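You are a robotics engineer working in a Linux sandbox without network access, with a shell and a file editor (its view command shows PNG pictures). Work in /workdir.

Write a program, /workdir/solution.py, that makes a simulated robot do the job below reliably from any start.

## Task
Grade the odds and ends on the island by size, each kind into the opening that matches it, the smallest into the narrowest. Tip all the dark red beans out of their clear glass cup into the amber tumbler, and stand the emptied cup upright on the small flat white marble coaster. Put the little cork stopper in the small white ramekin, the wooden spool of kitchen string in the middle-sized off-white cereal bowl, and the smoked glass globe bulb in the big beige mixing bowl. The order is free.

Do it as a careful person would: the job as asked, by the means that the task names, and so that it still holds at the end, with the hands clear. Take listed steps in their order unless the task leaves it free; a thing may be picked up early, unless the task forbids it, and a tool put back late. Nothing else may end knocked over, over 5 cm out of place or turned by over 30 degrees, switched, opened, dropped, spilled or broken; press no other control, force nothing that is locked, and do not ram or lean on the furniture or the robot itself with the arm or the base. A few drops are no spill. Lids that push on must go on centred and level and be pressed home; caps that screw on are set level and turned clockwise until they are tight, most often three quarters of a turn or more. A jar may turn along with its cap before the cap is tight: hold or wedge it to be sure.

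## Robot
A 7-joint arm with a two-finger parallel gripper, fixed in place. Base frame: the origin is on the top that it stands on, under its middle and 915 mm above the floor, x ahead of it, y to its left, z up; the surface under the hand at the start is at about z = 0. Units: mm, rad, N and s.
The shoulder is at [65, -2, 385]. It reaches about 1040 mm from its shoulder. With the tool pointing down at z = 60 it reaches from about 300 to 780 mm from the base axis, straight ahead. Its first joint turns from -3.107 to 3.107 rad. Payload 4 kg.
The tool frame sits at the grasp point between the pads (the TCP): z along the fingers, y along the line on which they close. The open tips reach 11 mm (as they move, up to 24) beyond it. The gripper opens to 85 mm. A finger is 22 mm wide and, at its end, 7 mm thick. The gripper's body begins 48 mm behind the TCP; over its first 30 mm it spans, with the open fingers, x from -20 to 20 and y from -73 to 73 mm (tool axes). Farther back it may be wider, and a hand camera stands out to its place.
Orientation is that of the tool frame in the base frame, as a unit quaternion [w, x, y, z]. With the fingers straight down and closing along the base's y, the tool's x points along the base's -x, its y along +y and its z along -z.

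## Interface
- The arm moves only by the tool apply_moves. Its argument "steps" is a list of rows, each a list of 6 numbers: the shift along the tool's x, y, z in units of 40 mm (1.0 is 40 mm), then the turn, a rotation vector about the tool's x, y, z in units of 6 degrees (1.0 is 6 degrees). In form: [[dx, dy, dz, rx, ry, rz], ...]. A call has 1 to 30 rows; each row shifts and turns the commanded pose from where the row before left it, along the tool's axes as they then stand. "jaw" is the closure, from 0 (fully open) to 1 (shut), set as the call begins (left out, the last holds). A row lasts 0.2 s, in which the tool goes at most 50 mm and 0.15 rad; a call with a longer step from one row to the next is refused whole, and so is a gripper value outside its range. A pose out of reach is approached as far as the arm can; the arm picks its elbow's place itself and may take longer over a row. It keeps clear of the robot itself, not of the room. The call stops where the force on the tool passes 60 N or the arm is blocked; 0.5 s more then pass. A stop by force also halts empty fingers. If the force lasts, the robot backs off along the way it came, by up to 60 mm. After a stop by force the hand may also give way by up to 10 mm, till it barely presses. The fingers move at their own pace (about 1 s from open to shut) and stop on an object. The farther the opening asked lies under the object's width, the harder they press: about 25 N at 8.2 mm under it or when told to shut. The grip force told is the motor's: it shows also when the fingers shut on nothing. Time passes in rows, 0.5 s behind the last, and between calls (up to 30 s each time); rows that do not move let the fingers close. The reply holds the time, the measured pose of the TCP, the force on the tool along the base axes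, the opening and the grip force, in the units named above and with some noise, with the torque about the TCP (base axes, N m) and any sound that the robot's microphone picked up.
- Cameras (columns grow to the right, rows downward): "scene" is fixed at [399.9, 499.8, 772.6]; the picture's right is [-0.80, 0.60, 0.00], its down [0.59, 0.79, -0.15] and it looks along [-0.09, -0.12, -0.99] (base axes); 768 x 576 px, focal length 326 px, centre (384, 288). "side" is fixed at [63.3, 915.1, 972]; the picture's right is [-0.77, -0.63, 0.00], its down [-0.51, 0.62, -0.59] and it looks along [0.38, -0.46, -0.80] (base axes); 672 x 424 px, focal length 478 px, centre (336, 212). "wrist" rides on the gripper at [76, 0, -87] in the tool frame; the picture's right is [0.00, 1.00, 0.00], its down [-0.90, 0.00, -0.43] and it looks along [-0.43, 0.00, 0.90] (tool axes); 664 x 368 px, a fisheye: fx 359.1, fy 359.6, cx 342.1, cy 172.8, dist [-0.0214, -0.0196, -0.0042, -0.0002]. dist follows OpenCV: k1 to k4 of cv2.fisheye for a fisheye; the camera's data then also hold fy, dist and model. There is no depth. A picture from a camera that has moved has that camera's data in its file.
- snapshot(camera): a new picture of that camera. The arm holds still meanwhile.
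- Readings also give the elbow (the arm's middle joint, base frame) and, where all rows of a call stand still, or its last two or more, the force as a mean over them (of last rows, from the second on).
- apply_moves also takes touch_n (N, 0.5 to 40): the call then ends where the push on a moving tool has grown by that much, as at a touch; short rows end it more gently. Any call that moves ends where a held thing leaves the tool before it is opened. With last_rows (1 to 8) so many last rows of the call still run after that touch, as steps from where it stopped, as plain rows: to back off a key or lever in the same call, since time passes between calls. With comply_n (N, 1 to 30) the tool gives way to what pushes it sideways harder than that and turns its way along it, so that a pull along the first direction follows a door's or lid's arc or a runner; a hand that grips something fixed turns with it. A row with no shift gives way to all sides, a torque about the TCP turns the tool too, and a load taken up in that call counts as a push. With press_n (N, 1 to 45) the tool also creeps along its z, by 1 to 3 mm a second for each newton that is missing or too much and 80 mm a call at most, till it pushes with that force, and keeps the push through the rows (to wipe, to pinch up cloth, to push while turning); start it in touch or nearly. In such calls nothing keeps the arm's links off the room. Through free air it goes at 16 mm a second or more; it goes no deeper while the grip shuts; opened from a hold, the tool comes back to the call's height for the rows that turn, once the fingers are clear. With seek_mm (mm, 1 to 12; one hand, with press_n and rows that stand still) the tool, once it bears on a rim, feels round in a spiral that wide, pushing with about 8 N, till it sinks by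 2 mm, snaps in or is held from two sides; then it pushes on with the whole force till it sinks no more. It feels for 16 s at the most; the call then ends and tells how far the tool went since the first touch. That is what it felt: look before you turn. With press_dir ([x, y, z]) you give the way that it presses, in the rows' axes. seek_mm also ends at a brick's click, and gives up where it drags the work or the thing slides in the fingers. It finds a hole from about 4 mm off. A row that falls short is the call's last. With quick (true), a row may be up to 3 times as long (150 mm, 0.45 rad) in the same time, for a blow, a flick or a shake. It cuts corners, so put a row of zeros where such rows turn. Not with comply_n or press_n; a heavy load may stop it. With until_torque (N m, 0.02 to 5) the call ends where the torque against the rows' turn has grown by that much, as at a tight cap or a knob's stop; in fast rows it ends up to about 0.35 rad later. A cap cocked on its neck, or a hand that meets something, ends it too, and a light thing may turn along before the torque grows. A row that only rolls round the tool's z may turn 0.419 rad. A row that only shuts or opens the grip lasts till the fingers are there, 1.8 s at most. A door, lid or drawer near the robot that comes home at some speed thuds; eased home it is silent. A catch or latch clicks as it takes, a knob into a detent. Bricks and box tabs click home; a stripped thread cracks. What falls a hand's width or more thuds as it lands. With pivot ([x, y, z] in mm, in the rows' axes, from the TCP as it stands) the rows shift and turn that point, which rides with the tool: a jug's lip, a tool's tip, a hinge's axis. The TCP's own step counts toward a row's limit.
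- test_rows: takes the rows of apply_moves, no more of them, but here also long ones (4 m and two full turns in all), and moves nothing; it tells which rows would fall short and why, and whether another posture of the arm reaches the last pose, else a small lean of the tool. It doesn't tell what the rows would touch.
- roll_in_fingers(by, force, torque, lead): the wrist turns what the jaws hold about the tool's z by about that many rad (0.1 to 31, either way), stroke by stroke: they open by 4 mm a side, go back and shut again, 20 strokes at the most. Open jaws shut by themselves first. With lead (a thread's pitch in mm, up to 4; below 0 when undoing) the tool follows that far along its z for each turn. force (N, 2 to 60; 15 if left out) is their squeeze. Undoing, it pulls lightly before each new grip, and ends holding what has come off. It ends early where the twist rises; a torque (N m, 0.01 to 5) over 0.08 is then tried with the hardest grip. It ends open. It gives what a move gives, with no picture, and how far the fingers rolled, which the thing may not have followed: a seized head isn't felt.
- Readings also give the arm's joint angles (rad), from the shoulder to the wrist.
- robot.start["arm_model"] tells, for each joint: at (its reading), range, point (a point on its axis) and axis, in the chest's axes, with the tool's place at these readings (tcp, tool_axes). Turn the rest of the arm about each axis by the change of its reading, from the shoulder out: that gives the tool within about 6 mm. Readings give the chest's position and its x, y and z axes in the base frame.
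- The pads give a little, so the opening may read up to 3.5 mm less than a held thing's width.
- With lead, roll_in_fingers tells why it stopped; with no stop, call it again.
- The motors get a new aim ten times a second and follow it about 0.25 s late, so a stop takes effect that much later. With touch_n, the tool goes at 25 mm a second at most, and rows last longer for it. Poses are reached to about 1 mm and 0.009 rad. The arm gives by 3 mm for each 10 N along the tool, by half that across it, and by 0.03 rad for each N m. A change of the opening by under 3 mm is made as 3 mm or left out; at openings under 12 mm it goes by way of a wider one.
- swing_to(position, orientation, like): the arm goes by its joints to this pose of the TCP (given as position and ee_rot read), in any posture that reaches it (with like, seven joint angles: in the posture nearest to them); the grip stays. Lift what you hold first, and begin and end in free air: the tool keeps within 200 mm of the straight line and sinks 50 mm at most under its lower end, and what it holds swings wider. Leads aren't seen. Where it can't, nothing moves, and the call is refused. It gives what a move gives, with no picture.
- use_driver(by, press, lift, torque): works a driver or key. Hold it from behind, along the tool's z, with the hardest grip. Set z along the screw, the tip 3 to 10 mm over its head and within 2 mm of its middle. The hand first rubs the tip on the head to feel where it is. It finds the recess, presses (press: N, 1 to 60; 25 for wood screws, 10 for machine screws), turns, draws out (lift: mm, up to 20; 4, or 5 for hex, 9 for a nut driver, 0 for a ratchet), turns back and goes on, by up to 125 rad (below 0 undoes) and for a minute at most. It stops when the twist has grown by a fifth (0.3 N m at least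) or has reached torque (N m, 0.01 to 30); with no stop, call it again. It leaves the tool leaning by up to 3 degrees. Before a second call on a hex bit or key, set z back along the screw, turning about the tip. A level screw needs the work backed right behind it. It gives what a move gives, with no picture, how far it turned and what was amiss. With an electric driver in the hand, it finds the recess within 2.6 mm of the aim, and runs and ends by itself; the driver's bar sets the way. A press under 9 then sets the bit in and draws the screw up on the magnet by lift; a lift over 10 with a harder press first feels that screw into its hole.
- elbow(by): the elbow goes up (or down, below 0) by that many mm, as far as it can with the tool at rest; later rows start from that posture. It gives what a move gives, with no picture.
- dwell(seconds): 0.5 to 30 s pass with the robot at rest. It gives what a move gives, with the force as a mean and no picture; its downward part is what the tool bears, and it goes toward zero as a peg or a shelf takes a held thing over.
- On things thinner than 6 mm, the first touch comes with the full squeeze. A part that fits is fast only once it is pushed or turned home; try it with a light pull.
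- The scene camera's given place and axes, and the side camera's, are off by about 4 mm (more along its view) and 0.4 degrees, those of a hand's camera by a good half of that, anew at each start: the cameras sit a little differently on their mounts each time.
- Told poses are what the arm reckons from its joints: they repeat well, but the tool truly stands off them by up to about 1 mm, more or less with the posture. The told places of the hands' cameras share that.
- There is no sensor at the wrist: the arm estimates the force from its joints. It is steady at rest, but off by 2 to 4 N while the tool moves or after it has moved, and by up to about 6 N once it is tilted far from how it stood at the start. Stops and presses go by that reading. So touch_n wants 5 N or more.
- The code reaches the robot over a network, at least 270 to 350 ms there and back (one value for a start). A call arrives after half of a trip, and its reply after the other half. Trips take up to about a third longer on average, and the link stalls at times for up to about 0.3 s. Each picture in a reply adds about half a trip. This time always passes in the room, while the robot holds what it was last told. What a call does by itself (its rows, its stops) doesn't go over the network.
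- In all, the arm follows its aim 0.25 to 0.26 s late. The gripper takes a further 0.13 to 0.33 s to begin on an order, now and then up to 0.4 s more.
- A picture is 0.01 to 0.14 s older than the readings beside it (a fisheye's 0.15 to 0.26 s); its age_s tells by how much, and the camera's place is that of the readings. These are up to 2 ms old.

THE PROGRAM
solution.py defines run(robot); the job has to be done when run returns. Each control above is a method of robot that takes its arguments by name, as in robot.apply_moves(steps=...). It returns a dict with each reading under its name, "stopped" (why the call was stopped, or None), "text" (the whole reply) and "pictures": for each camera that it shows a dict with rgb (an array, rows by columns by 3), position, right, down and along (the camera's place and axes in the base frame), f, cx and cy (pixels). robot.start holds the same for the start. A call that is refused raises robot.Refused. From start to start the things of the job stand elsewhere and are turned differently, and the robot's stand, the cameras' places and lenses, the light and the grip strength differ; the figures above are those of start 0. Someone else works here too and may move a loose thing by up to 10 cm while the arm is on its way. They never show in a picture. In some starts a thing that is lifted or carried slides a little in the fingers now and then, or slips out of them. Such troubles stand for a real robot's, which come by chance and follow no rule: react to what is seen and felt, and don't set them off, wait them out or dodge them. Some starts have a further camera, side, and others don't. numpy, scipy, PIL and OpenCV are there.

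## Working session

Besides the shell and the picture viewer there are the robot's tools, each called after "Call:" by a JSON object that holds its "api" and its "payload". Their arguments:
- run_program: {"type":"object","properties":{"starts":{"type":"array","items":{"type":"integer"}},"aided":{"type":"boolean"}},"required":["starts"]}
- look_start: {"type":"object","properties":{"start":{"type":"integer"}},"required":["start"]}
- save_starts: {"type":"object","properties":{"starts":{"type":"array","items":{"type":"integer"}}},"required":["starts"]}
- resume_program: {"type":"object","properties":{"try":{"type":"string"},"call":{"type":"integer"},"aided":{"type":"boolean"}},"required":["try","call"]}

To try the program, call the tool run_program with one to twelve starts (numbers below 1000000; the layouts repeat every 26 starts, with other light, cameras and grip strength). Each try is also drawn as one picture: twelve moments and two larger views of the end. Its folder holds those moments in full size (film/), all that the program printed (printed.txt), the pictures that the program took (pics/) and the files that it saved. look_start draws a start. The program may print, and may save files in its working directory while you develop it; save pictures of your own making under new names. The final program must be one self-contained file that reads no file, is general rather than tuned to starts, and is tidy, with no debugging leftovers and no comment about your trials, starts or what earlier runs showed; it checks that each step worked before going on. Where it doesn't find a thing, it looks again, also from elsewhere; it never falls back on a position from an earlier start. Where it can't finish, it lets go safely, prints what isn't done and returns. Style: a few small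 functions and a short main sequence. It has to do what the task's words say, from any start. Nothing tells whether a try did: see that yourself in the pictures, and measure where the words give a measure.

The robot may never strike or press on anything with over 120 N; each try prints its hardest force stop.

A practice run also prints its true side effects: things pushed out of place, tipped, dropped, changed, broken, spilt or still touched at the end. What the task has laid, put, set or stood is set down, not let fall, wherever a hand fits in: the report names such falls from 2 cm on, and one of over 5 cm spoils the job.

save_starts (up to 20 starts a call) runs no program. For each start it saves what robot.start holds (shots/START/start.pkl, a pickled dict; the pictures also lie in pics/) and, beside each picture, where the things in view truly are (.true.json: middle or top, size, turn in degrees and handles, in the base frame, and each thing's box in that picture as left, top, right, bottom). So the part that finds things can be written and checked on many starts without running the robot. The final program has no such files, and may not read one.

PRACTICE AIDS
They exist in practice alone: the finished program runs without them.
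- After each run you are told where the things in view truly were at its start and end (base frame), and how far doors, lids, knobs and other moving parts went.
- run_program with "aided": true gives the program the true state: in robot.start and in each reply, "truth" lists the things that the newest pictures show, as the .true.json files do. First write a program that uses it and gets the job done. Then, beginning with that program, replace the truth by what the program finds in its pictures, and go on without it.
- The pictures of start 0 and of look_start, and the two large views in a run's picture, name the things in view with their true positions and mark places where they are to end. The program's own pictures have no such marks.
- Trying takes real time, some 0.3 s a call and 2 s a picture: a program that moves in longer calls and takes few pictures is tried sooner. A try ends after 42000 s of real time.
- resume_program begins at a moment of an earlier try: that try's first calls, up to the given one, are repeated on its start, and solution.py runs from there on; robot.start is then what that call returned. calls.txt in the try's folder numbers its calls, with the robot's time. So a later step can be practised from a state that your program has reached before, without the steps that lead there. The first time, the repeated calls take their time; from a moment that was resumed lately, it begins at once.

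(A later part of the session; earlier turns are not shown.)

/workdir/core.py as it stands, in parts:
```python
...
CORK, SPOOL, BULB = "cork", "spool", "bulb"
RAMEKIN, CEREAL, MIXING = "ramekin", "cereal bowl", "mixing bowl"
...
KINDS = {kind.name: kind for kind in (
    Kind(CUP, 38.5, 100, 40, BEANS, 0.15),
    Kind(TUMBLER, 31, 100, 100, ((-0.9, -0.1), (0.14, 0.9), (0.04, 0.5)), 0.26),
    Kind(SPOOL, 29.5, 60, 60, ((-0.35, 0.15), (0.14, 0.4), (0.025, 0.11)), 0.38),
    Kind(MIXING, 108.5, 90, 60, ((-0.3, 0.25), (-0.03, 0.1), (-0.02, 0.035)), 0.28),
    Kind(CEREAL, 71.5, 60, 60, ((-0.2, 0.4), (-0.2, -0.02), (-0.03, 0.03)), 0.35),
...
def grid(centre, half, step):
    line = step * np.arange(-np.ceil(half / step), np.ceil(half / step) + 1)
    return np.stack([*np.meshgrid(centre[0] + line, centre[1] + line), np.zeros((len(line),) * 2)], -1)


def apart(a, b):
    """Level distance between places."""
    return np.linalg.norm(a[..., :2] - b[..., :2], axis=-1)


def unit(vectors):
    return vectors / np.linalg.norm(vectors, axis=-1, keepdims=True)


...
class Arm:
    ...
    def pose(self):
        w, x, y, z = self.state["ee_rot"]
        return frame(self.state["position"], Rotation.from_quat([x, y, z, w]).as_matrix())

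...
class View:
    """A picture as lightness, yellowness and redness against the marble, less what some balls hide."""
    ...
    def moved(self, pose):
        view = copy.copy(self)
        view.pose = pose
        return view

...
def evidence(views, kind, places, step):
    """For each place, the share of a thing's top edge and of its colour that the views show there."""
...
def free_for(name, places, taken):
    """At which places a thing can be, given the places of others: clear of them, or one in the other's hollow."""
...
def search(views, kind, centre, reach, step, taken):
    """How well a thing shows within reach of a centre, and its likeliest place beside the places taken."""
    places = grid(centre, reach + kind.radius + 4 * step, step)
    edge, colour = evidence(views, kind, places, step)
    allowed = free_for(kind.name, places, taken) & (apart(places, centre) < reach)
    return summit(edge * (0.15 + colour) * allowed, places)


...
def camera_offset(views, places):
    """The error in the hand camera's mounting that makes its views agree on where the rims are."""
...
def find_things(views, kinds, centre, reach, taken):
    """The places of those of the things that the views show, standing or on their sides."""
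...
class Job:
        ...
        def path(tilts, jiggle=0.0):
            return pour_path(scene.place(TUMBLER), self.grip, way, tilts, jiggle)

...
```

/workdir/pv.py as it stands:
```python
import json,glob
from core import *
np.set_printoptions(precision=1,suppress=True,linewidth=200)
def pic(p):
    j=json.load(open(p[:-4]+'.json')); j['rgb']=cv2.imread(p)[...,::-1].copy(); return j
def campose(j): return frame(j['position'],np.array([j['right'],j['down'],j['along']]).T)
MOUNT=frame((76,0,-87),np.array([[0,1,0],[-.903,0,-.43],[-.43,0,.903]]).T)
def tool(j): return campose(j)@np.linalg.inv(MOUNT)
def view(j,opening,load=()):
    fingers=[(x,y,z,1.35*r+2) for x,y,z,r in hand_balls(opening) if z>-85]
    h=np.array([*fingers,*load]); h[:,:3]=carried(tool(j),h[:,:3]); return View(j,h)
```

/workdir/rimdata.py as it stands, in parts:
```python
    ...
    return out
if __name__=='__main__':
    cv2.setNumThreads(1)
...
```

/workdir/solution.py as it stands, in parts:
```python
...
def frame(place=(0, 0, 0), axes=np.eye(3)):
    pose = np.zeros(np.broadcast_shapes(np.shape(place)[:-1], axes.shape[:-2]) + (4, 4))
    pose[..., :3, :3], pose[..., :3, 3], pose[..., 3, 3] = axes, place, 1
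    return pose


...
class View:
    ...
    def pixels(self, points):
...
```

View /workdir/v/a.png

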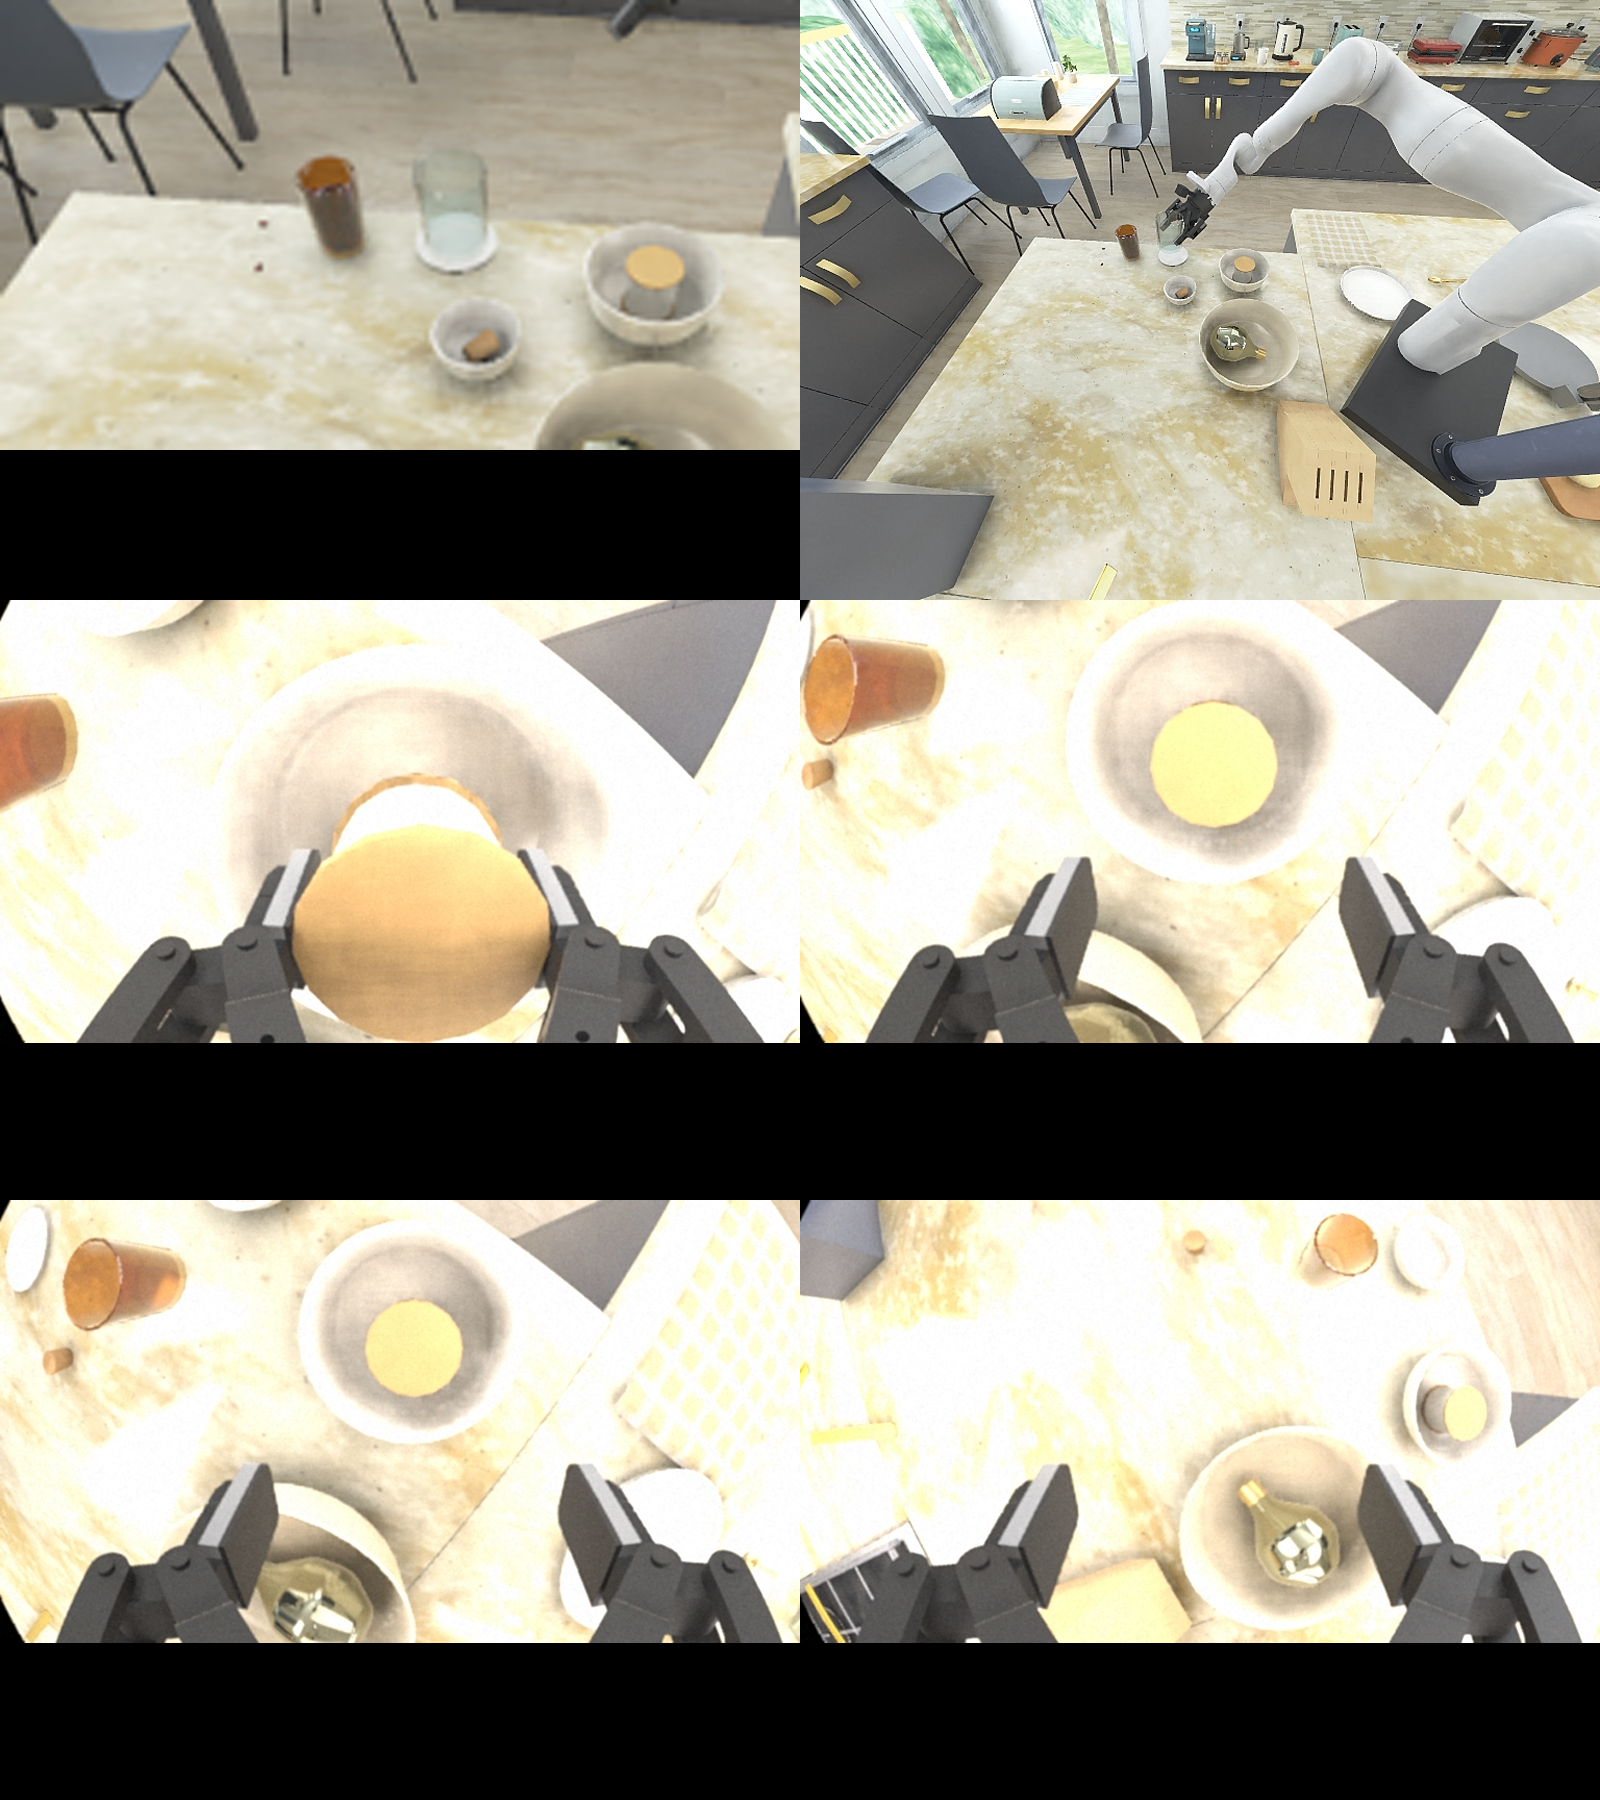

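```bash
cd /workdir && cat > expo.py <<'E'
import glob,cv2,numpy as np,re,sys
seen={}
for p in glob.glob('runs/*/pics/000_wrist.png')+glob.glob('shots/*/pics/000_wrist.png'):
    s=int(re.search(r'(?:start|shots/)(\d+)',p).group(1))
    if s in seen: continue
    r=[]
    for c in ('wrist','scene','side'):
        im=cv2.imread(p.replace('wrist',c))
        if im is None: continue
        if c=='wrist': im=im[:200]
        r+= [round(float((im.max(2)>=253).mean()),2), int(np.median(im.mean(2)))]
    seen[s]=r
print(len(seen))
o=sorted(seen.items(),key=lambda kv:-kv[1][1])
print('bright',o[:14]); print('dark',o[-8:])
print('scene',sorted(seen.items(),key=lambda kv:-kv[1][2])[:8])
E
python expo.py; python - <<'E'
from pv import *
d='runs/046_start380257/pics/'
j=pic(d+'100_wrist.png'); v=view(j,74)
np.set_printoptions(precision=3)
print(j['rgb'][135,343], v.layers[135,343])
E
cat dev.py | head -40
```

```text
142
bright [(380257, [0.7, 245, 0.0, 166, 0.02, 181]), (401355, [0.62, 241, 0.02, 169, 0.02, 168]), (1038, [0.58, 239, 0.05, 177, 0.02, 173]), (1036, [0.56, 228, 0.02, 176, 0.05, 180]), (502988, [0.35, 226, 0.04, 184, 0.05, 188]), (176, [0.24, 224, 0.01, 172, 0.0, 182]), (1039, [0.32, 223, 0.01, 168, 0.01, 172]), (36, [0.2, 221, 0.01, 170, 0.0, 175]), (38, [0.24, 221, 0.0, 157, 0.01, 181]), (142, [0.24, 220, 0.07, 183, 0.03, 164]), (27, [0.25, 219, 0.0, 149, 0.01, 170]), (31552, [0.09, 217, 0.0, 145, 0.0, 129]), (96030, [0.1, 216, 0.06, 178, 0.0, 188]), (96, [0.11, 216, 0.0, 169, 0.0, 152])]
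dark [(29, [0.0, 167, 0.0, 152, 0.08, 202]), (58219, [0.0, 165, 0.06, 183, 0.0, 177]), (5, [0.0, 165, 0.04, 186, 0.31, 216]), (3001, [0.0, 164, 0.0, 172, 0.1, 190]), (37, [0.0, 164, 0.0, 159, 0.0, 179]), (1016, [0.0, 160, 0.02, 166, 0.03, 177]), (3, [0.0, 160, 0.03, 177, 0.0, 178]), (174, [0.0, 155, 0.01, 173, 0.02, 167])]
scene [(1024, [0.02, 199, 0.41, 220, 0.01, 165]), (613349, [0.07, 197, 0.39, 221, 0.01, 166]), (623079, [0.03, 212, 0.22, 204, 0.03, 176]), (125, [0.0, 186, 0.17, 182, 0.01, 171]), (33, [0.02, 197, 0.17, 188, 0.0, 169]), (1019, [0.01, 196, 0.14, 194, 0.0, 169]), (47003, [0.01, 200, 0.13, 171, 0.01, 176]), (170, [0.06, 209, 0.12, 191, 0.02, 176])]
[255 252 173] [-0.087  0.288 -0.104  1.   ]
import sys,os,pickle,time,traceback
sys.path.insert(0,'/workdir')
import core
from core import *
NAMES={'bean cup':CUP,'amber tumbler':TUMBLER,'marble coaster':COASTER,'cork stopper':CORK,'ramekin':RAMEKIN,'kitchen string spool':SPOOL,'cereal bowl':CEREAL,'smoked globe bulb':BULB,'mixing bowl':MIXING}
np.set_printoptions(precision=1,suppress=True,linewidth=200)
class Spy:
    def __init__(s,robot): s.r=robot; s.start=robot.start; s.Refused=robot.Refused; s.shots=[]; s.moves=[]; s.T={}; s.job=None; s.n=0; s.last=robot.start; s.note(robot.start)
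    def note(s,r):
        for t in r.get('truth',[]):
            n=NAMES.get(t['name'])
            if not n: continue
            if n in s.T and not(s.job and s.job.held==n) and np.linalg.norm(np.subtract(t['centre'],s.T[n]['centre']))>4 and n!=getattr(s,'was',None): print('  MOVED',n,s.T[n]['centre'],t['centre'],t.get('tilt'),'tcp',s.last['position'])
            s.T[n]=t
        s.was=s.job and s.job.held
    def __getattr__(s,k):
        f=getattr(s.r,k)
        def g(**kw):
            s.n+=1
            try: r=f(**kw)
            except s.r.Refused as e: print('  REFUSED',k,str(e)[:150]); raise
            if k=='snapshot':
                who=[fr.name+str(fr.lineno) for fr in traceback.extract_stack()[:-1] if 'core' in fr.filename or 'solution' in fr.filename or fr.name=='run'][-2]
                r['arm']={a:b for a,b in s.last.items() if a not in('pictures','truth')}; s.shots.append((f'{s.n} {who}',kw['camera'],r))
            else:
                if r.get('stopped') and 'as much as was asked' not in str(r['stopped']): print('  STOP',s.n,str(r['stopped'])[:160],r['position'],r['force'])
                for l in r['text'].split('\n'):
                    if 'sound' in l or 'heard' in l or 'thud' in l: print('  SOUND',s.n,l[:120])
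                s.last=r; s.moves.append((s.n,k,{a:b for a,b in r.items() if a not in('pictures',)}))
            s.note(r); return r
        return g
def true_place(spy,n):
    t=spy.T.get(n)
    if t is None: return None
    c=np.array(t['centre'],float)
    return c+(18*heading(deg(t['yaw']+3)) if n==BULB else 0)
def run(robot,hook=None):
    sys.stdout=open('log.txt','w',buffering=1); spy=Spy(robot); t0=time.time()
    def wrap(cls,name,after):
        f=getattr(cls,name)
```

```bash
cd /workdir && ls -t *.py | head -40; nproc; free -g | head -2; cat src/b_geom.py | head -120
```

```text
expo.py
solution.py
core.py
bulbtest.py
bu.py
solution_v5.py
dev.py
rim2.py
solution_v4.py
wg2.py
wg.py
wg3.py
rimdata.py
pv.py
ends.py
e38.py
e37.py
e29.py
lg.py
mock.py
e36.py
e35.py
e34.py
e33.py
e32.py
sl2.py
sl.py
e31.py
e30.py
e28.py
e27.py
e26.py
e25.py
st.py
e24.py
e23.py
e22.py
px.py
fl.py
e21.py
2
               total        used        free      shared  buff/cache   available
Mem:               3           0           3           0           0           3
# ---------------------------------------------------------------- geometry

def turn(axis, angle):
    """Rotation matrices about one axis, for one angle or an array of them."""
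    angle = np.asarray(angle, float)
    vectors = angle.reshape(-1, 1) * np.asarray(axis, float)
    return Rotation.from_rotvec(vectors).as_matrix().reshape(angle.shape + (3, 3))


def yaw(angle):
    return turn((0, 0, 1), angle)


def nod(angle):
    return turn((0, 1, 0), angle)


def roll(angle):
    return turn((1, 0, 0), angle)


def spin(axes):
    """Rotation vectors of rotation matrices."""
    return Rotation.from_matrix(axes.reshape(-1, 3, 3)).as_rotvec().reshape(axes.shape[:-1])


def heading(angle):
    return np.stack([np.cos(angle), np.sin(angle), 0 * angle], -1)


def azimuth(vector):
    return np.arctan2(vector[1], vector[0])


def aim(bearing, pitch):
    """Tool axes with the fingers along a bearing, dipped by pitch, and the camera on top."""
    return yaw(bearing) @ nod(np.pi / 2 + np.asarray(pitch)) @ yaw(np.pi)


def frame(place=(0, 0, 0), axes=np.eye(3)):
    pose = np.zeros(np.broadcast_shapes(np.shape(place)[:-1], axes.shape[:-2]) + (4, 4))
    pose[..., :3, :3], pose[..., :3, 3], pose[..., 3, 3] = axes, place, 1
    return pose


def raised(pose, by):
    return frame(pose[..., :3, 3] + by * UP, pose[..., :3, :3])


def backed(pose, by):
    return pose @ frame((0, 0, -by))


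def carried(pose, points):
    return points @ np.swapaxes(pose[..., :3, :3], -1, -2) + pose[..., None, :3, 3]


def subdivided(poses, step, twist):
    """Poses along straight lines through the given ones, at most a step and a twist apart."""
    stations = [poses[0]]
    for here, goal in zip(poses, poses[1:]):
        shift, rotation = (goal - here)[:3, 3], spin(here[:3, :3].T @ goal[:3, :3])
        count = int(np.ceil(max(np.linalg.norm(shift) / step, np.linalg.norm(rotation) / twist, 1e-6)))
        shares = np.arange(1, count + 1) / count
        stations.extend(frame(here[:3, 3] + np.outer(shares, shift), here[:3, :3] @ turn(rotation, shares)))
    return np.array(stations)


def grid(centre, half, step):
    line = step * np.arange(-np.ceil(half / step), np.ceil(half / step) + 1)
    return np.stack([*np.meshgrid(centre[0] + line, centre[1] + line), np.zeros((len(line),) * 2)], -1)


def apart(a, b):
    """Level distance between places."""
    return np.linalg.norm(a[..., :2] - b[..., :2], axis=-1)


def unit(vectors):
    return vectors / np.linalg.norm(vectors, axis=-1, keepdims=True)


def beyond(shift, slack):
    """The part of a shift that is more than the slack."""
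    return shift * max(1 - slack / (np.linalg.norm(shift) + 1e-9), 0)
```

```bash
cd /workdir && cat src/f_plans.py
```

```text
# ---------------------------------------------------------------- plans

SLANTS = deg(np.arange(-90, 91, 10))
ROOM_ENOUGH = 0  # the score under which the cup is rather set down and taken with another grip
# Ways to hold the cup: pitch, height, how far short of its axis, and cost.
CUP_GRIPS = ((15, 45, 2, 1), (20, 45, 2, 0.5), (25, 48, 2, 0), (30, 48, 2, 0), (35, 55, 2, 1), (40, 65, 5, 2),
             (35, 88, 5, 4), (42, 86, 6, 4), (50, 81, 7, 5))
# The lip over which the beans run: its bearings on the cup to choose from, how far it stays short of
# the tumbler's middle, and for some tilts its height over the tumbler's rim.
LIP_SIDES = deg([-90, -78, -65, -52, -42, 42, 52, 65, 78, 90])
LIP_SHORT = 12
LIP_HEIGHTS = ((45, 50), (72, 20), (90, 4), (113, -3))


def load_balls(name, grip):
    """Balls in the tool frame that cover a held thing."""
    around = heading(np.arange(8) * np.pi / 4)
    if name == BULB:
        points = np.r_[36 * around, [(0, 0, -36), (0, 0, 36), (-60, 0, 0), (-88, 0, 0)]]
    else:
        radius, height = KINDS[name].radius, KINDS[name].height
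        points = np.concatenate([(radius - 8) * around + z * UP for z in (8, height / 2, height - 8)])
    return np.c_[carried(np.linalg.inv(grip), points), np.full(len(points), 9)]


def bulb_grips():
    """The globe is wider than the jaws: hold it by its shoulder, or else pinch it short of its widest part."""
    ways = []
    for lean, tip in itertools.product((-6, 2, 10, 18), range(-20, 21, 4)):
        grip = frame((-40, 0, 0), roll(deg(tip)) @ aim(0, deg(90 + lean)))
        lying = frame(KINDS[BULB].height * UP, nod(-BULB_TILT)) @ grip
        corners = carried(lying, np.array([(x, y, 0) for x in (-11, 11) for y in (-47, 47)]))
        depth = min((corners[:, 2].min() - 3) / -lying[2, 2], 13)
        if depth > 4:
            ways.append((backed(grip, 18 - depth), (13 - depth) / 2 + abs(lean - 2) / 8))
    for lean, tip, twist in itertools.product(range(-20, 71, 15), range(-45, 46, 15), (0, np.pi)):
        grip = frame(axes=roll(deg(tip)) @ aim(0, deg(90 + lean)) @ yaw(twist))
        ways.append((backed(grip, 22 + lean / 15), 14 + ((lean - 15) ** 2 + tip ** 2) / 250))
    return ways


def grips(name, lying):
    """Ways to hold a thing: the tool's pose in the thing's axes, and what that way costs."""
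    if name == BULB and lying:
        return bulb_grips()
    if name == CUP:
        return [(frame((-short, 0, height), aim(0, deg(pitch))), cost) for pitch, height, short, cost in CUP_GRIPS]
    height, back = {CORK: (23, 11), SPOOL: (40, 0), BULB: (92, 6)}[name]
    return [(backed(frame((height - 5 * lying) * UP, aim(0, deg(pitch))), back), abs(pitch - 75) / 10)
            for pitch in range(50 if lying else 40, 91, 10)]


def pick_options(arm, scene, name, grip):
    """The poses in which a thing can be taken with a grip, and their scores."""
    if name == BULB and name in scene.lying:
        turns, costs = [0.0], 0
    elif name in scene.lying:
        turns = deg(np.add.outer((0, 90, 180, 270), (-15, 0, 15)).ravel())
        costs = 3 * abs(np.sin(turns)) + 6 * abs(np.sin(2 * turns))
    else:
        turns, costs = arm.bearing(scene.place(name)) + SLANTS, 2 * abs(SLANTS)
    goals = scene.poses[name] @ frame(axes=yaw(turns)) @ grip
    paths = np.stack([*(backed(goals, by) for by in (150, 100, 50, 0)), raised(goals, 60), raised(goals, 120)], 1)
    hand, obstacles = hand_balls(JAWS[name].wide), scene.obstacles(name, COASTER)
    return goals, arm.merit(paths, hand, obstacles, strain_cost=2 * (name == CUP)) - costs


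def rest_options(arm, scene, name, grip, from_here=False):
    """The poses in which a held thing can come to rest in its place, where the tool starts for each, and scores."""
    target = PLACE_FOR[name]
    floor, bearing = scene.place(target) + FLOOR[target] * UP, arm.bearing(scene.place(target))
    if name == BULB and name in scene.lying:
        slants, tilts = (values.ravel() for values in np.meshgrid(deg(np.arange(-150, 151, 15)), (18, 12, 6)))
        level = roll(-np.arctan2(grip[1, 2], -grip[2, 2]))
        rests = frame(floor, yaw(bearing + slants)) @ frame((28, 0, KINDS[BULB].height), nod(-deg(tilts)) @ level)
        costs = abs(slants) + (18 - tilts) / 3
    else:
        rests, costs = frame(floor, yaw(bearing + SLANTS)), 2 * abs(SLANTS)
    goals = rests @ grip
    paths = np.stack([raised(goals, 120), raised(goals, 60), goals, backed(goals, 50), backed(goals, 110)], 1)
    hand, obstacles = hand_balls(JAWS[name].release), scene.obstacles(name, COASTER)
    return rests, paths[:, 0], arm.merit(paths, hand, obstacles, from_here, strain_cost=2 * (name == CUP)) - costs


def pour_path(tumbler, grip, way, tilts, jiggle=0.0):
    """Tool poses that tilt the cup with its lip in the tumbler's mouth, jiggling it along its axis.

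    The way is the lip's bearing on the cup, and the bearing in which the beans run out.
    """
    side, toward = way
    heights = KINDS[TUMBLER].height + np.interp(tilts, *zip(*LIP_HEIGHTS))
    lips = frame(tumbler - LIP_SHORT * heading(toward) + np.outer(heights, UP), yaw(toward) @ nod(deg(tilts)))
    depths = KINDS[CUP].height + jiggle * (-1) ** np.arange(len(tilts))
    return lips @ frame((-KINDS[CUP].radius, 0, 0) - np.outer(depths, UP), yaw(-side)) @ grip


def pour_options(arm, scene, grip, from_here=False):
    """The ways in which the cup can be tipped over the tumbler, where the tool starts for each, and scores."""
    tumbler = scene.place(TUMBLER)
    sides, slants = (values.ravel() for values in np.meshgrid(LIP_SIDES, SLANTS))
    ways = np.c_[sides, arm.bearing(tumbler) + slants + sides]
    paths = np.array([pour_path(tumbler, grip, way, [45, 58, 72, 72, 82, 92, 103, 114, 125]) for way in ways])
    paths[:, :3] = raised(paths[:, :3], 50)
    cup = load_balls(CUP, grip)
    room = gaps(carried(paths, cup[:, :3]), cup[:, 3], scene.obstacles(CUP, TUMBLER)).min(-1)
    scores = np.minimum(arm.merit(paths, hand_balls(75), scene.obstacles(CUP), from_here, strain_cost=9), room)
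    swivel = max(grip[2, 3] - 45, 0) ** 2 / 50 * (0.3 + np.cos(sides))  # held high, the cup may turn in the fingers
    return ways, paths[:, 0], scores - 1.5 * abs(slants) - 2 * abs(abs(sides) - deg(80)) - swivel


def plan_pick(arm, scene, name, pouring, may_regrip):
    """The grip that suits the whole of a thing's journey best, or else a part of it, and where to take it."""
    ways, costs = zip(*grips(name, name in scene.lying))
    goals, scores = map(np.array, zip(*(pick_options(arm, scene, name, grip) for grip in ways)))
    picks, rests = scores.max(1), [rest_options(arm, scene, name, grip)[2].max() for grip in ways]
    journeys = [(picks, rests)]
    if pouring:
        pours = [pour_options(arm, scene, grip)[2].max() for grip in ways]
        journeys = [(picks, pours, rests)] + [(picks, pours), (picks, rests)] * may_regrip
    stages = max(journeys, key=lambda journey: min(np.min(journey, 0).max(), ROOM_ENOUGH) + 2 * len(journey))
    worth = np.min(stages, 0) + 0.3 * np.mean(stages, 0) - costs
    best = worth.argmax()
    if worth[best] < -20:
        raise Setback(f"there is no room to handle the {name}")
    return ways[best], goals[best, scores[best].argmax()]
```

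```bash
cd /workdir && cat > ex.py <<'E'
from pv import *
import os,sys,pickle,core
def num(p): return int(os.path.basename(p).split('_')[0])
def survey_pics(d,first=1):
    ps=[p for p in sorted(glob.glob(d+'/pics/*.png'),key=num) if num(p)>=first]
    out=[];nw=0
    for p in ps:
        if 'wrist' in p:
            if nw>3 and 'wrist' not in out[-1]: break
            nw+=1
            if nw==1: continue
        out.append(p)
    return out
def load(d,level=None,first=1):
    g=1
    if level: g=level/np.median(cv2.imread(d+'/pics/000_wrist.png')[:200].mean(2))
    V=[]
    for p in survey_pics(d,first):
        j=pic(p)
        if 'wrist' in p:
            if g>1: j['rgb']=np.clip(j['rgb']*g,0,255).astype(np.uint8)
            V.append(view(j,85))
        else: V.append(View(j))
    return V
def reference(d):
    f='cache/'+os.path.basename(d)+'.pkl'
    if os.path.exists(f): return pickle.load(open(f,'rb'))
    V=load(d); W=[v for v in V if v.on_hand]; F=[v for v in V if not v.on_hand]
    c=unit(np.mean([v.pose[:3,3]*(1,1,0) for v in W],0))*620
    P=find_things(V,KINDS.values(),c,620,{}); off=camera_offset(W,P)
    P=find_things([v.moved(v.pose@off) for v in W]+F,KINDS.values(),c,620,{})
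    os.makedirs('cache',exist_ok=True); pickle.dump((c,off,P),open(f,'wb')); return c,off,P
def report(d,level=None,first=1):
    c,off,P=reference(d); V=[v.moved(v.pose@off) if v.on_hand else v for v in load(d,level,first)]
    s='';taken={}
    for n,k in KINDS.items():
        places=grid(c,620+k.radius+12,3); e,col=evidence(V,k,places,3)
        sc=e*(0.15+col)*free_for(n,places,taken)*(apart(places,c)<620); near=apart(places,P[n])<12; far=apart(places,P[n])>25
        t=(sc*near); i=np.unravel_index(t.argmax(),t.shape); f=(sc*far).max()
        s+=f' {n[:4]} {t[i]/k.least:.2f}/{f/k.least:.2f}({e[i]:.1f},{col[i]:.1f})'+('!' if t[i]<max(f,k.least) else ' '); taken[n]=P[n]
    print(d[5:].replace('start',''),level,s,flush=True)
if __name__=='__main__':
    for d in ['runs/046_start380257']+glob.glob('runs/042_start401355')+glob.glob('runs/03[78]_start103[68]')+['runs/046_start502988']: report(d)
E
time python ex.py
```

```text
046_380257 None  bean 2.47/0.56(0.4,0.8)  ambe 2.89/0.60(0.7,0.9)  spoo 1.64/0.23(0.8,0.6)  mixi 1.46/0.79(0.7,0.5)  cere 1.68/1.02(0.7,0.7)  rame 1.30/0.74(0.7,0.5)  coas 1.56/0.52(0.7,0.7)  bulb 1.59/0.99(0.5,0.3)  cork 1.79/0.52(0.6,0.7) 
042_401355 None  bean 3.55/0.74(0.6,0.8)  ambe 2.67/0.24(0.7,0.9)  spoo 1.84/0.40(0.8,0.7)  mixi 2.09/1.20(0.7,0.7)  cere 1.79/0.91(0.7,0.8)  rame 1.97/0.82(0.7,0.9)  coas 1.94/0.70(0.7,0.9)  bulb 2.53/1.16(0.5,0.6)  cork 2.04/0.48(0.6,0.9) 
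038_1036 None  bean 2.34/0.67(0.4,0.9)  ambe 2.80/0.28(0.7,0.9)  spoo 1.92/0.23(0.8,0.7)  mixi 2.10/1.10(0.7,0.8)  cere 1.52/0.73(0.7,0.6)  rame 1.83/0.60(0.7,0.8)  coas 2.09/0.64(0.8,0.9)  bulb 2.25/1.01(0.5,0.5)  cork 2.04/0.48(0.6,0.9) 
046_502988 None  bean 2.81/0.88(0.4,0.8)  ambe 2.73/0.34(0.7,0.9)  spoo 2.18/0.25(0.8,0.9)  mixi 2.29/1.26(0.6,0.8)  cere 1.89/0.87(0.7,0.8)  rame 2.11/0.81(0.8,0.9)  coas 2.34/0.62(0.8,0.9)  bulb 2.46/1.25(0.5,0.6)  cork 2.44/0.47(0.7,0.9) 
real	2m10.359s
user	2m17.078s
sys	0m2.474s
```

```bash
cd /workdir && cat > ex2.py <<'E'
from ex import *
d='runs/046_start380257'
c,off,P=reference(d)
print(P)
V=[v.moved(v.pose@off) if v.on_hand else v for v in load(d,None,103)]
print(len(V))
found={}
for n,k in KINDS.items():
    if n==BULB: continue
    s,p=search(V,k,c,620,3,found); 
    s2,p2=search(V,k,P[CEREAL if n==SPOOL else n],15,3,{})
    print(n,round(s/k.least,2),p,round(s2/k.least,2),p2)
    if s>k.least: found[n]=p
E
python ex2.py & python - <<'E'
from ex import *
for d in ['runs/046_start167532','runs/046_start613349','runs/046_start734442','runs/046_start835074']:
    for lv in (255,272): report(d,lv)
E
wait
```

```text
{'bean cup': array([ 886.1, -100. ,    0. ]), 'amber tumbler': array([ 582.4, -337.5,    0. ]), 'spool': array([819.5,  59.6,   0. ]), 'mixing bowl': array([ 335.9, -188.8,    0. ]), 'cereal bowl': array([ 381.8, -426.1,    0. ]), 'ramekin': array([ 555.9, -465.2,    0. ]), 'coaster': array([ 792.6, -264.8,    0. ]), 'bulb': array([636.9, 111.7,   0. ]), 'cork': array([ 652.9, -209.4,    0. ])}
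14
bean cup 2.4 [ 886.4 -100.2    0. ] 2.43 [ 886.1 -100.1    0. ]
amber tumbler 2.89 [ 582.5 -336.9    0. ] 2.93 [ 582.4 -337.2    0. ]
spool 0.76 [ 373.6 -421.9    0. ] 0.76 [ 373.6 -421.9    0. ]
mixing bowl 0.66 [ 336.1 -188.5    0. ] 0.67 [ 335.7 -188.6    0. ]
cereal bowl 0.96 [ 102.6 -407.6    0. ] 0.38 [ 381.8 -426.2    0. ]
ramekin 1.26 [ 555.9 -465.1    0. ] 1.26 [ 555.8 -465.1    0. ]
coaster 1.72 [ 792.7 -264.7    0. ] 1.73 [ 792.7 -264.8    0. ]
cork 1.53 [ 653.3 -209.4    0. ] 1.57 [ 653.3 -209.4    0. ]
046_167532 255  bean 3.52/0.47(0.5,0.8)  ambe 2.49/0.36(0.7,0.8)  spoo 0.41/0.70(0.5,0.2)! mixi 1.58/0.78(0.6,0.6)  cere 0.77/0.87(0.5,0.3)! rame 0.69/0.67(0.5,0.4)! coas 0.49/0.41(0.4,0.3)! bulb 1.79/1.08(0.5,0.4)  cork 0.96/0.80(0.6,0.3)!
046_167532 272  bean 3.27/0.44(0.5,0.8)  ambe 2.15/0.36(0.7,0.7)  spoo 0.36/0.70(0.4,0.2)! mixi 1.68/0.75(0.5,0.8)  cere 0.42/0.83(0.5,0.2)! rame 0.35/0.67(0.4,0.2)! coas 0.28/0.41(0.3,0.2)! bulb 1.64/1.02(0.5,0.3)  cork 0.77/0.80(0.6,0.2)!
046_613349 255  bean 2.91/0.59(0.5,0.8)  ambe 2.78/0.21(0.7,0.9)  spoo 0.44/0.29(0.7,0.1)! mixi 1.35/0.71(0.6,0.4)  cere 1.53/0.79(0.7,0.6)  rame 1.32/0.79(0.7,0.6)  coas 1.47/0.63(0.6,0.8)  bulb 2.24/1.27(0.5,0.5)  cork 1.81/0.56(0.6,0.8) 
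046_613349 272  bean 2.72/0.49(0.4,0.8)  ambe 2.74/0.20(0.7,0.9)  spoo 0.42/0.23(0.7,0.1)! mixi 1.22/0.74(0.6,0.4)  cere 1.23/0.57(0.6,0.5)  rame 0.88/0.60(0.6,0.4)! coas 0.89/0.60(0.5,0.5)! bulb 2.16/1.22(0.4,0.5)  cork 1.33/0.34(0.6,0.5) 
046_734442 255  bean 2.21/0.36(0.3,0.8)  ambe 2.63/0.24(0.7,0.9)  spoo 1.02/0.24(0.8,0.3)  mixi 1.16/0.67(0.6,0.4)  cere 1.76/0.80(0.7,0.8)  rame 1.59/0.66(0.7,0.7)  coas 1.13/0.60(0.6,0.6)  bulb 2.48/1.24(0.5,0.5)  cork 1.62/0.40(0.6,0.6) 
046_734442 272  bean 2.07/0.35(0.3,0.8)  ambe 2.23/0.24(0.7,0.7)  spoo 0.71/0.24(0.8,0.2)! mixi 1.16/0.66(0.5,0.5)  cere 1.44/0.64(0.6,0.7)  rame 1.16/0.55(0.6,0.6)  coas 0.68/0.46(0.5,0.4)! bulb 2.33/1.17(0.5,0.5)  cork 1.05/0.39(0.6,0.4) 
046_835074 255  bean 2.15/0.63(0.3,0.8)  ambe 2.33/0.32(0.6,0.8)  spoo 1.23/0.24(0.7,0.6)  mixi 1.45/0.72(0.7,0.4)  cere 1.59/0.95(0.7,0.6)  rame 1.23/0.86(0.6,0.6)  coas 1.66/0.53(0.7,0.8)  bulb 1.49/0.89(0.4,0.3)  cork 1.75/0.39(0.6,0.7) 
046_835074 272  bean 2.15/0.63(0.3,0.8)  ambe 2.30/0.21(0.6,0.8)  spoo 0.64/0.24(0.6,0.2)! mixi 1.53/0.73(0.7,0.5)  cere 1.46/0.91(0.7,0.6)  rame 0.90/0.71(0.5,0.5)! coas 1.14/0.46(0.5,0.7)  bulb 1.59/0.97(0.4,0.4)  cork 1.27/0.38(0.6,0.5) 
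```

```bash
cd /workdir && cp solution.py solution_v6.py && cp -r src src_v6 && cat > ex3.py <<'E'
from ex import *
var=sys.argv[1]
def init(self, picture, hiding=()):
        self.lens, self.on_hand = picture, "dist" in picture
        self.pose = frame(picture["position"], np.array([picture["right"], picture["down"], picture["along"]]).T)
        rgb = cv2.GaussianBlur(picture["rgb"].astype(np.float32), (0, 0), 0.7)
        clear = (cv2.blur(rgb, (9, 9)).max(2) > 6).astype(np.uint8)
        for ball in hiding:
            ray = ball[:3] - self.pose[:3, 3]
            if unit(ray) @ self.pose[:3, 2] > 0.3:
                size = picture["f"] * np.arcsin(min(ball[3] / np.linalg.norm(ray), 1))
                cv2.circle(clear, self.pixels(ball[:3]).astype(int).tolist(), int(size), 0, -1)
        red, green, blue = np.moveaxis(np.log(rgb + 10), -1, 0)
        tones = np.dstack([(red + green + blue) / 3, green - blue, red - 1.3 * green + 0.3 * blue])
        burnt = rgb.max(2) > 251
        tones[...,0] -= np.median(tones[clear > 0,0])
        tones[...,1:] -= np.median(tones[(clear > 0)&~burnt,1:], 0)
        tones[burnt, 2] = 0.28 * np.maximum(tones[burnt, 1], 0)
        if var=='B': clear &= 1-cv2.erode(np.uint8(rgb.min(2)>248),np.ones((15,15)))
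        self.layers = np.dstack([tones, cv2.erode(clear, np.ones((9, 9)))]).astype(np.float32)
View.__init__=init
for d in ['runs/046_start380257','runs/042_start401355']: report(d)
for d in ['runs/046_start167532','runs/046_start613349','runs/046_start734442','runs/046_start835074']:
    for lv in (None,255,272): report(d,lv)
E
python ex3.py A > A.txt & python ex3.py B > B.txt; wait; cat A.txt; echo; cat B.txt
```

```text
046_380257 None  bean 2.33/0.71(0.4,0.8)  ambe 2.75/0.65(0.7,0.9)  spoo 2.22/0.30(0.8,0.9)  mixi 1.83/0.96(0.7,0.6)  cere 1.99/1.02(0.7,0.8)  rame 1.84/0.86(0.7,0.8)  coas 1.66/0.52(0.7,0.8)  bulb 2.39/1.56(0.5,0.6)  cork 1.70/0.62(0.6,0.7) 
042_401355 None  bean 3.58/0.81(0.6,0.8)  ambe 2.66/0.24(0.7,0.9)  spoo 2.40/0.37(0.8,0.9)  mixi 2.06/1.18(0.7,0.7)  cere 1.85/0.93(0.7,0.8)  rame 1.98/0.84(0.7,0.9)  coas 1.94/0.71(0.7,0.9)  bulb 2.55/1.16(0.5,0.6)  cork 2.02/0.46(0.6,0.9) 
046_167532 None  bean 3.73/0.52(0.6,0.8)  ambe 2.62/0.36(0.7,0.8)  spoo 1.23/0.70(0.6,0.7)  mixi 2.19/1.13(0.6,0.8)  cere 1.98/0.97(0.8,0.7)  rame 2.08/0.89(0.8,0.9)  coas 2.29/0.53(0.8,0.9)  bulb 2.04/1.24(0.5,0.5)  cork 2.16/0.80(0.6,0.9) 
046_167532 255  bean 3.59/0.48(0.6,0.8)  ambe 2.57/0.36(0.7,0.8)  spoo 0.94/0.70(0.4,0.7)! mixi 1.13/0.54(0.6,0.4)  cere 1.45/0.91(0.5,0.8)  rame 1.27/0.67(0.5,0.9)  coas 0.71/0.44(0.4,0.5)! bulb 1.90/1.11(0.5,0.4)  cork 1.49/0.80(0.6,0.6) 
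046_167532 272  bean 3.25/0.43(0.5,0.8)  ambe 2.53/0.36(0.7,0.8)  spoo 0.83/0.70(0.4,0.7)! mixi 1.00/0.46(0.5,0.4)  cere 1.19/0.87(0.4,0.8)  rame 0.93/0.67(0.4,0.8)! coas 0.37/0.41(0.3,0.3)! bulb 1.78/1.05(0.5,0.4)  cork 1.61/0.80(0.6,0.7) 
046_613349 None  bean 3.06/0.75(0.5,0.8)  ambe 2.78/0.21(0.7,0.9)  spoo 1.83/0.36(0.7,0.8)  mixi 2.11/1.05(0.7,0.7)  cere 1.94/0.96(0.8,0.7)  rame 1.95/0.93(0.8,0.8)  coas 2.22/0.71(0.8,0.9)  bulb 2.22/1.29(0.5,0.5)  cork 2.18/0.61(0.6,0.9) 
046_613349 255  bean 2.96/0.70(0.5,0.8)  ambe 2.76/0.21(0.7,0.9)  spoo 1.77/0.39(0.7,0.8)  mixi 1.64/0.86(0.6,0.6)  cere 1.79/0.86(0.7,0.7)  rame 1.61/0.81(0.7,0.7)  coas 1.48/0.65(0.6,0.8)  bulb 2.25/1.30(0.5,0.5)  cork 1.86/0.57(0.6,0.8) 
046_613349 272  bean 2.80/0.62(0.5,0.8)  ambe 2.77/0.21(0.7,0.9)  spoo 1.67/0.37(0.7,0.8)  mixi 1.33/0.79(0.6,0.5)  cere 1.64/0.72(0.6,0.7)  rame 1.42/0.64(0.6,0.7)  coas 1.00/0.62(0.5,0.6)  bulb 2.19/1.26(0.5,0.5)  cork 1.71/0.50(0.6,0.7) 
046_734442 None  bean 2.53/0.54(0.4,0.8)  ambe 2.67/0.30(0.7,0.9)  spoo 2.38/0.36(0.8,0.9)  mixi 1.97/0.98(0.6,0.7)  cere 2.04/0.91(0.7,0.8)  rame 2.23/0.85(0.8,0.9)  coas 2.10/0.58(0.8,0.9)  bulb 2.60/1.26(0.5,0.6)  cork 2.31/0.54(0.6,0.9) 
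046_734442 255  bean 2.24/0.46(0.3,0.8)  ambe 2.65/0.30(0.7,0.9)  spoo 2.39/0.40(0.8,0.9)  mixi 1.40/0.80(0.6,0.6)  cere 1.83/0.82(0.7,0.8)  rame 1.86/0.75(0.7,0.9)  coas 1.21/0.65(0.6,0.7)  bulb 2.59/1.30(0.5,0.6)  cork 1.92/0.52(0.6,0.8) 
046_734442 272  bean 2.08/0.41(0.3,0.8)  ambe 2.65/0.29(0.7,0.9)  spoo 2.35/0.33(0.8,0.9)  mixi 1.10/0.61(0.5,0.5)  cere 1.58/0.71(0.6,0.8)  rame 1.58/0.72(0.6,0.9)  coas 0.84/0.51(0.5,0.5)! bulb 2.46/1.20(0.5,0.5)  cork 1.91/0.42(0.6,0.8) 
046_835074 None  bean 2.26/0.68(0.4,0.8)  ambe 2.30/0.52(0.6,0.8)  spoo 1.79/0.27(0.7,0.8)  mixi 2.40/1.24(0.7,0.8)  cere 2.01/1.04(0.8,0.8)  rame 1.92/1.02(0.7,0.9)  coas 2.30/0.59(0.8,0.9)  bulb 1.88/1.11(0.4,0.5)  cork 2.17/0.66(0.6,0.9) 
046_835074 255  bean 2.27/0.67(0.4,0.8)  ambe 2.23/0.52(0.6,0.8)  spoo 1.81/0.26(0.7,0.9)  mixi 1.93/0.95(0.7,0.6)  cere 1.96/0.95(0.7,0.8)  rame 1.59/0.97(0.6,0.9)  coas 1.73/0.53(0.7,0.8)  bulb 1.92/1.16(0.4,0.5)  cork 1.67/0.69(0.6,0.7) 
046_835074 272  bean 2.08/0.62(0.3,0.8)  ambe 2.19/0.49(0.6,0.8)  spoo 1.81/0.24(0.7,0.9)  mixi 1.44/0.70(0.7,0.4)  cere 1.83/0.91(0.7,0.8)  rame 1.34/0.81(0.5,0.9)  coas 1.22/0.49(0.5,0.7)  bulb 1.88/1.12(0.4,0.5)  cork 1.41/0.69(0.6,0.6) 

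046_380257 None  bean 2.32/0.72(0.4,0.8)  ambe 2.75/0.69(0.7,0.9)  spoo 2.22/0.30(0.8,0.9)  mixi 1.90/1.03(0.7,0.7)  cere 2.00/0.97(0.7,0.8)  rame 1.87/0.97(0.8,0.8)  coas 1.83/0.63(0.8,0.7)  bulb 2.39/1.64(0.5,0.6)  cork 1.70/0.62(0.6,0.7) 
042_401355 None  bean 3.65/0.81(0.6,0.8)  ambe 2.66/0.24(0.7,0.9)  spoo 2.40/0.37(0.8,0.9)  mixi 2.06/1.22(0.7,0.7)  cere 1.78/0.92(0.7,0.8)  rame 1.97/0.84(0.7,0.9)  coas 1.89/0.71(0.7,0.8)  bulb 2.55/1.19(0.5,0.6)  cork 2.02/0.46(0.6,0.9) 
046_167532 None  bean 3.73/0.52(0.6,0.8)  ambe 2.62/0.36(0.7,0.8)  spoo 1.23/0.70(0.6,0.7)  mixi 2.19/1.13(0.6,0.8)  cere 1.98/0.97(0.8,0.7)  rame 2.08/0.89(0.8,0.9)  coas 2.29/0.53(0.8,0.9)  bulb 2.04/1.24(0.5,0.5)  cork 2.16/0.80(0.6,0.9) 
046_167532 255  bean 3.58/0.48(0.6,0.8)  ambe 2.55/0.37(0.7,0.8)  spoo 0.94/0.70(0.4,0.7)! mixi 1.45/0.76(0.6,0.5)  cere 1.42/0.90(0.7,0.6)  rame 1.62/1.09(0.7,0.8)  coas 1.46/0.54(0.7,0.7)  bulb 1.90/1.13(0.5,0.4)  cork 1.48/0.80(0.6,0.6) 
046_167532 272  bean 3.24/0.46(0.5,0.8)  ambe 2.52/0.47(0.7,0.8)  spoo 0.83/0.70(0.4,0.7)! mixi 1.49/0.80(0.6,0.5)  cere 1.24/0.87(0.7,0.5)  rame 1.36/1.03(0.6,0.7)  coas 1.34/0.49(0.6,0.7)  bulb 1.77/1.08(0.5,0.4)  cork 1.57/0.80(0.6,0.7) 
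046_613349 None  bean 3.06/0.75(0.5,0.8)  ambe 2.78/0.21(0.7,0.9)  spoo 1.83/0.36(0.7,0.8)  mixi 2.11/1.07(0.7,0.7)  cere 1.93/0.96(0.8,0.7)  rame 1.99/1.00(0.8,0.8)  coas 2.27/0.77(0.8,0.9)  bulb 2.22/1.29(0.5,0.5)  cork 2.18/0.61(0.6,0.9) 
046_613349 255  bean 2.96/0.70(0.5,0.8)  ambe 2.75/0.22(0.7,0.9)  spoo 1.77/0.39(0.7,0.8)  mixi 1.71/0.94(0.6,0.6)  cere 1.61/0.77(0.7,0.6)  rame 1.64/1.17(0.7,0.7)  coas 1.58/0.67(0.7,0.7)  bulb 2.25/1.31(0.5,0.5)  cork 1.86/0.57(0.6,0.8) 
046_613349 272  bean 2.77/0.64(0.4,0.8)  ambe 2.76/0.22(0.7,0.9)  spoo 1.67/0.37(0.7,0.8)  mixi 1.63/0.96(0.6,0.6)  cere 1.46/0.66(0.7,0.6)  rame 1.60/1.15(0.7,0.7)  coas 1.37/0.65(0.7,0.6)  bulb 2.19/1.27(0.5,0.5)  cork 1.71/0.50(0.6,0.7) 
046_734442 None  bean 2.53/0.54(0.4,0.8)  ambe 2.67/0.30(0.7,0.9)  spoo 2.38/0.36(0.8,0.9)  mixi 1.97/0.98(0.6,0.7)  cere 2.04/0.91(0.7,0.8)  rame 2.23/0.85(0.8,0.9)  coas 2.10/0.61(0.8,0.9)  bulb 2.60/1.26(0.5,0.6)  cork 2.31/0.54(0.6,0.9) 
046_734442 255  bean 2.34/0.53(0.4,0.8)  ambe 2.64/0.32(0.7,0.9)  spoo 2.39/0.40(0.8,0.9)  mixi 1.66/0.95(0.6,0.6)  cere 1.63/0.74(0.7,0.7)  rame 1.97/0.80(0.7,0.9)  coas 1.50/0.77(0.7,0.7)  bulb 2.59/1.33(0.5,0.6)  cork 1.92/0.52(0.6,0.8) 
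046_734442 272  bean 2.29/0.49(0.4,0.8)  ambe 2.63/0.31(0.6,0.9)  spoo 2.35/0.33(0.8,0.9)  mixi 1.42/0.78(0.6,0.5)  cere 1.54/0.69(0.7,0.7)  rame 1.83/0.86(0.7,0.9)  coas 1.40/0.70(0.7,0.6)  bulb 2.46/1.24(0.5,0.5)  cork 1.90/0.42(0.6,0.8) 
046_835074 None  bean 2.26/0.68(0.4,0.8)  ambe 2.30/0.52(0.6,0.8)  spoo 1.79/0.27(0.7,0.8)  mixi 2.40/1.24(0.7,0.8)  cere 2.01/1.04(0.8,0.8)  rame 1.92/1.02(0.7,0.9)  coas 2.30/0.59(0.8,0.9)  bulb 1.88/1.11(0.4,0.5)  cork 2.17/0.66(0.6,0.9) 
046_835074 255  bean 2.29/0.67(0.4,0.8)  ambe 2.23/0.52(0.6,0.8)  spoo 1.81/0.26(0.7,0.9)  mixi 2.03/1.09(0.7,0.7)  cere 1.94/0.94(0.7,0.8)  rame 1.75/1.20(0.7,0.8)  coas 1.73/0.59(0.8,0.7)  bulb 1.91/1.24(0.4,0.5)  cork 1.67/0.69(0.6,0.7) 
046_835074 272  bean 2.13/0.66(0.3,0.8)  ambe 2.19/0.50(0.6,0.8)  spoo 1.81/0.24(0.7,0.9)  mixi 1.60/0.89(0.7,0.5)  cere 1.82/0.92(0.7,0.7)  rame 1.67/1.34(0.6,0.8)  coas 1.63/0.58(0.7,0.7)  bulb 1.87/1.22(0.4,0.5)  cork 1.41/0.69(0.6,0.6) 
```

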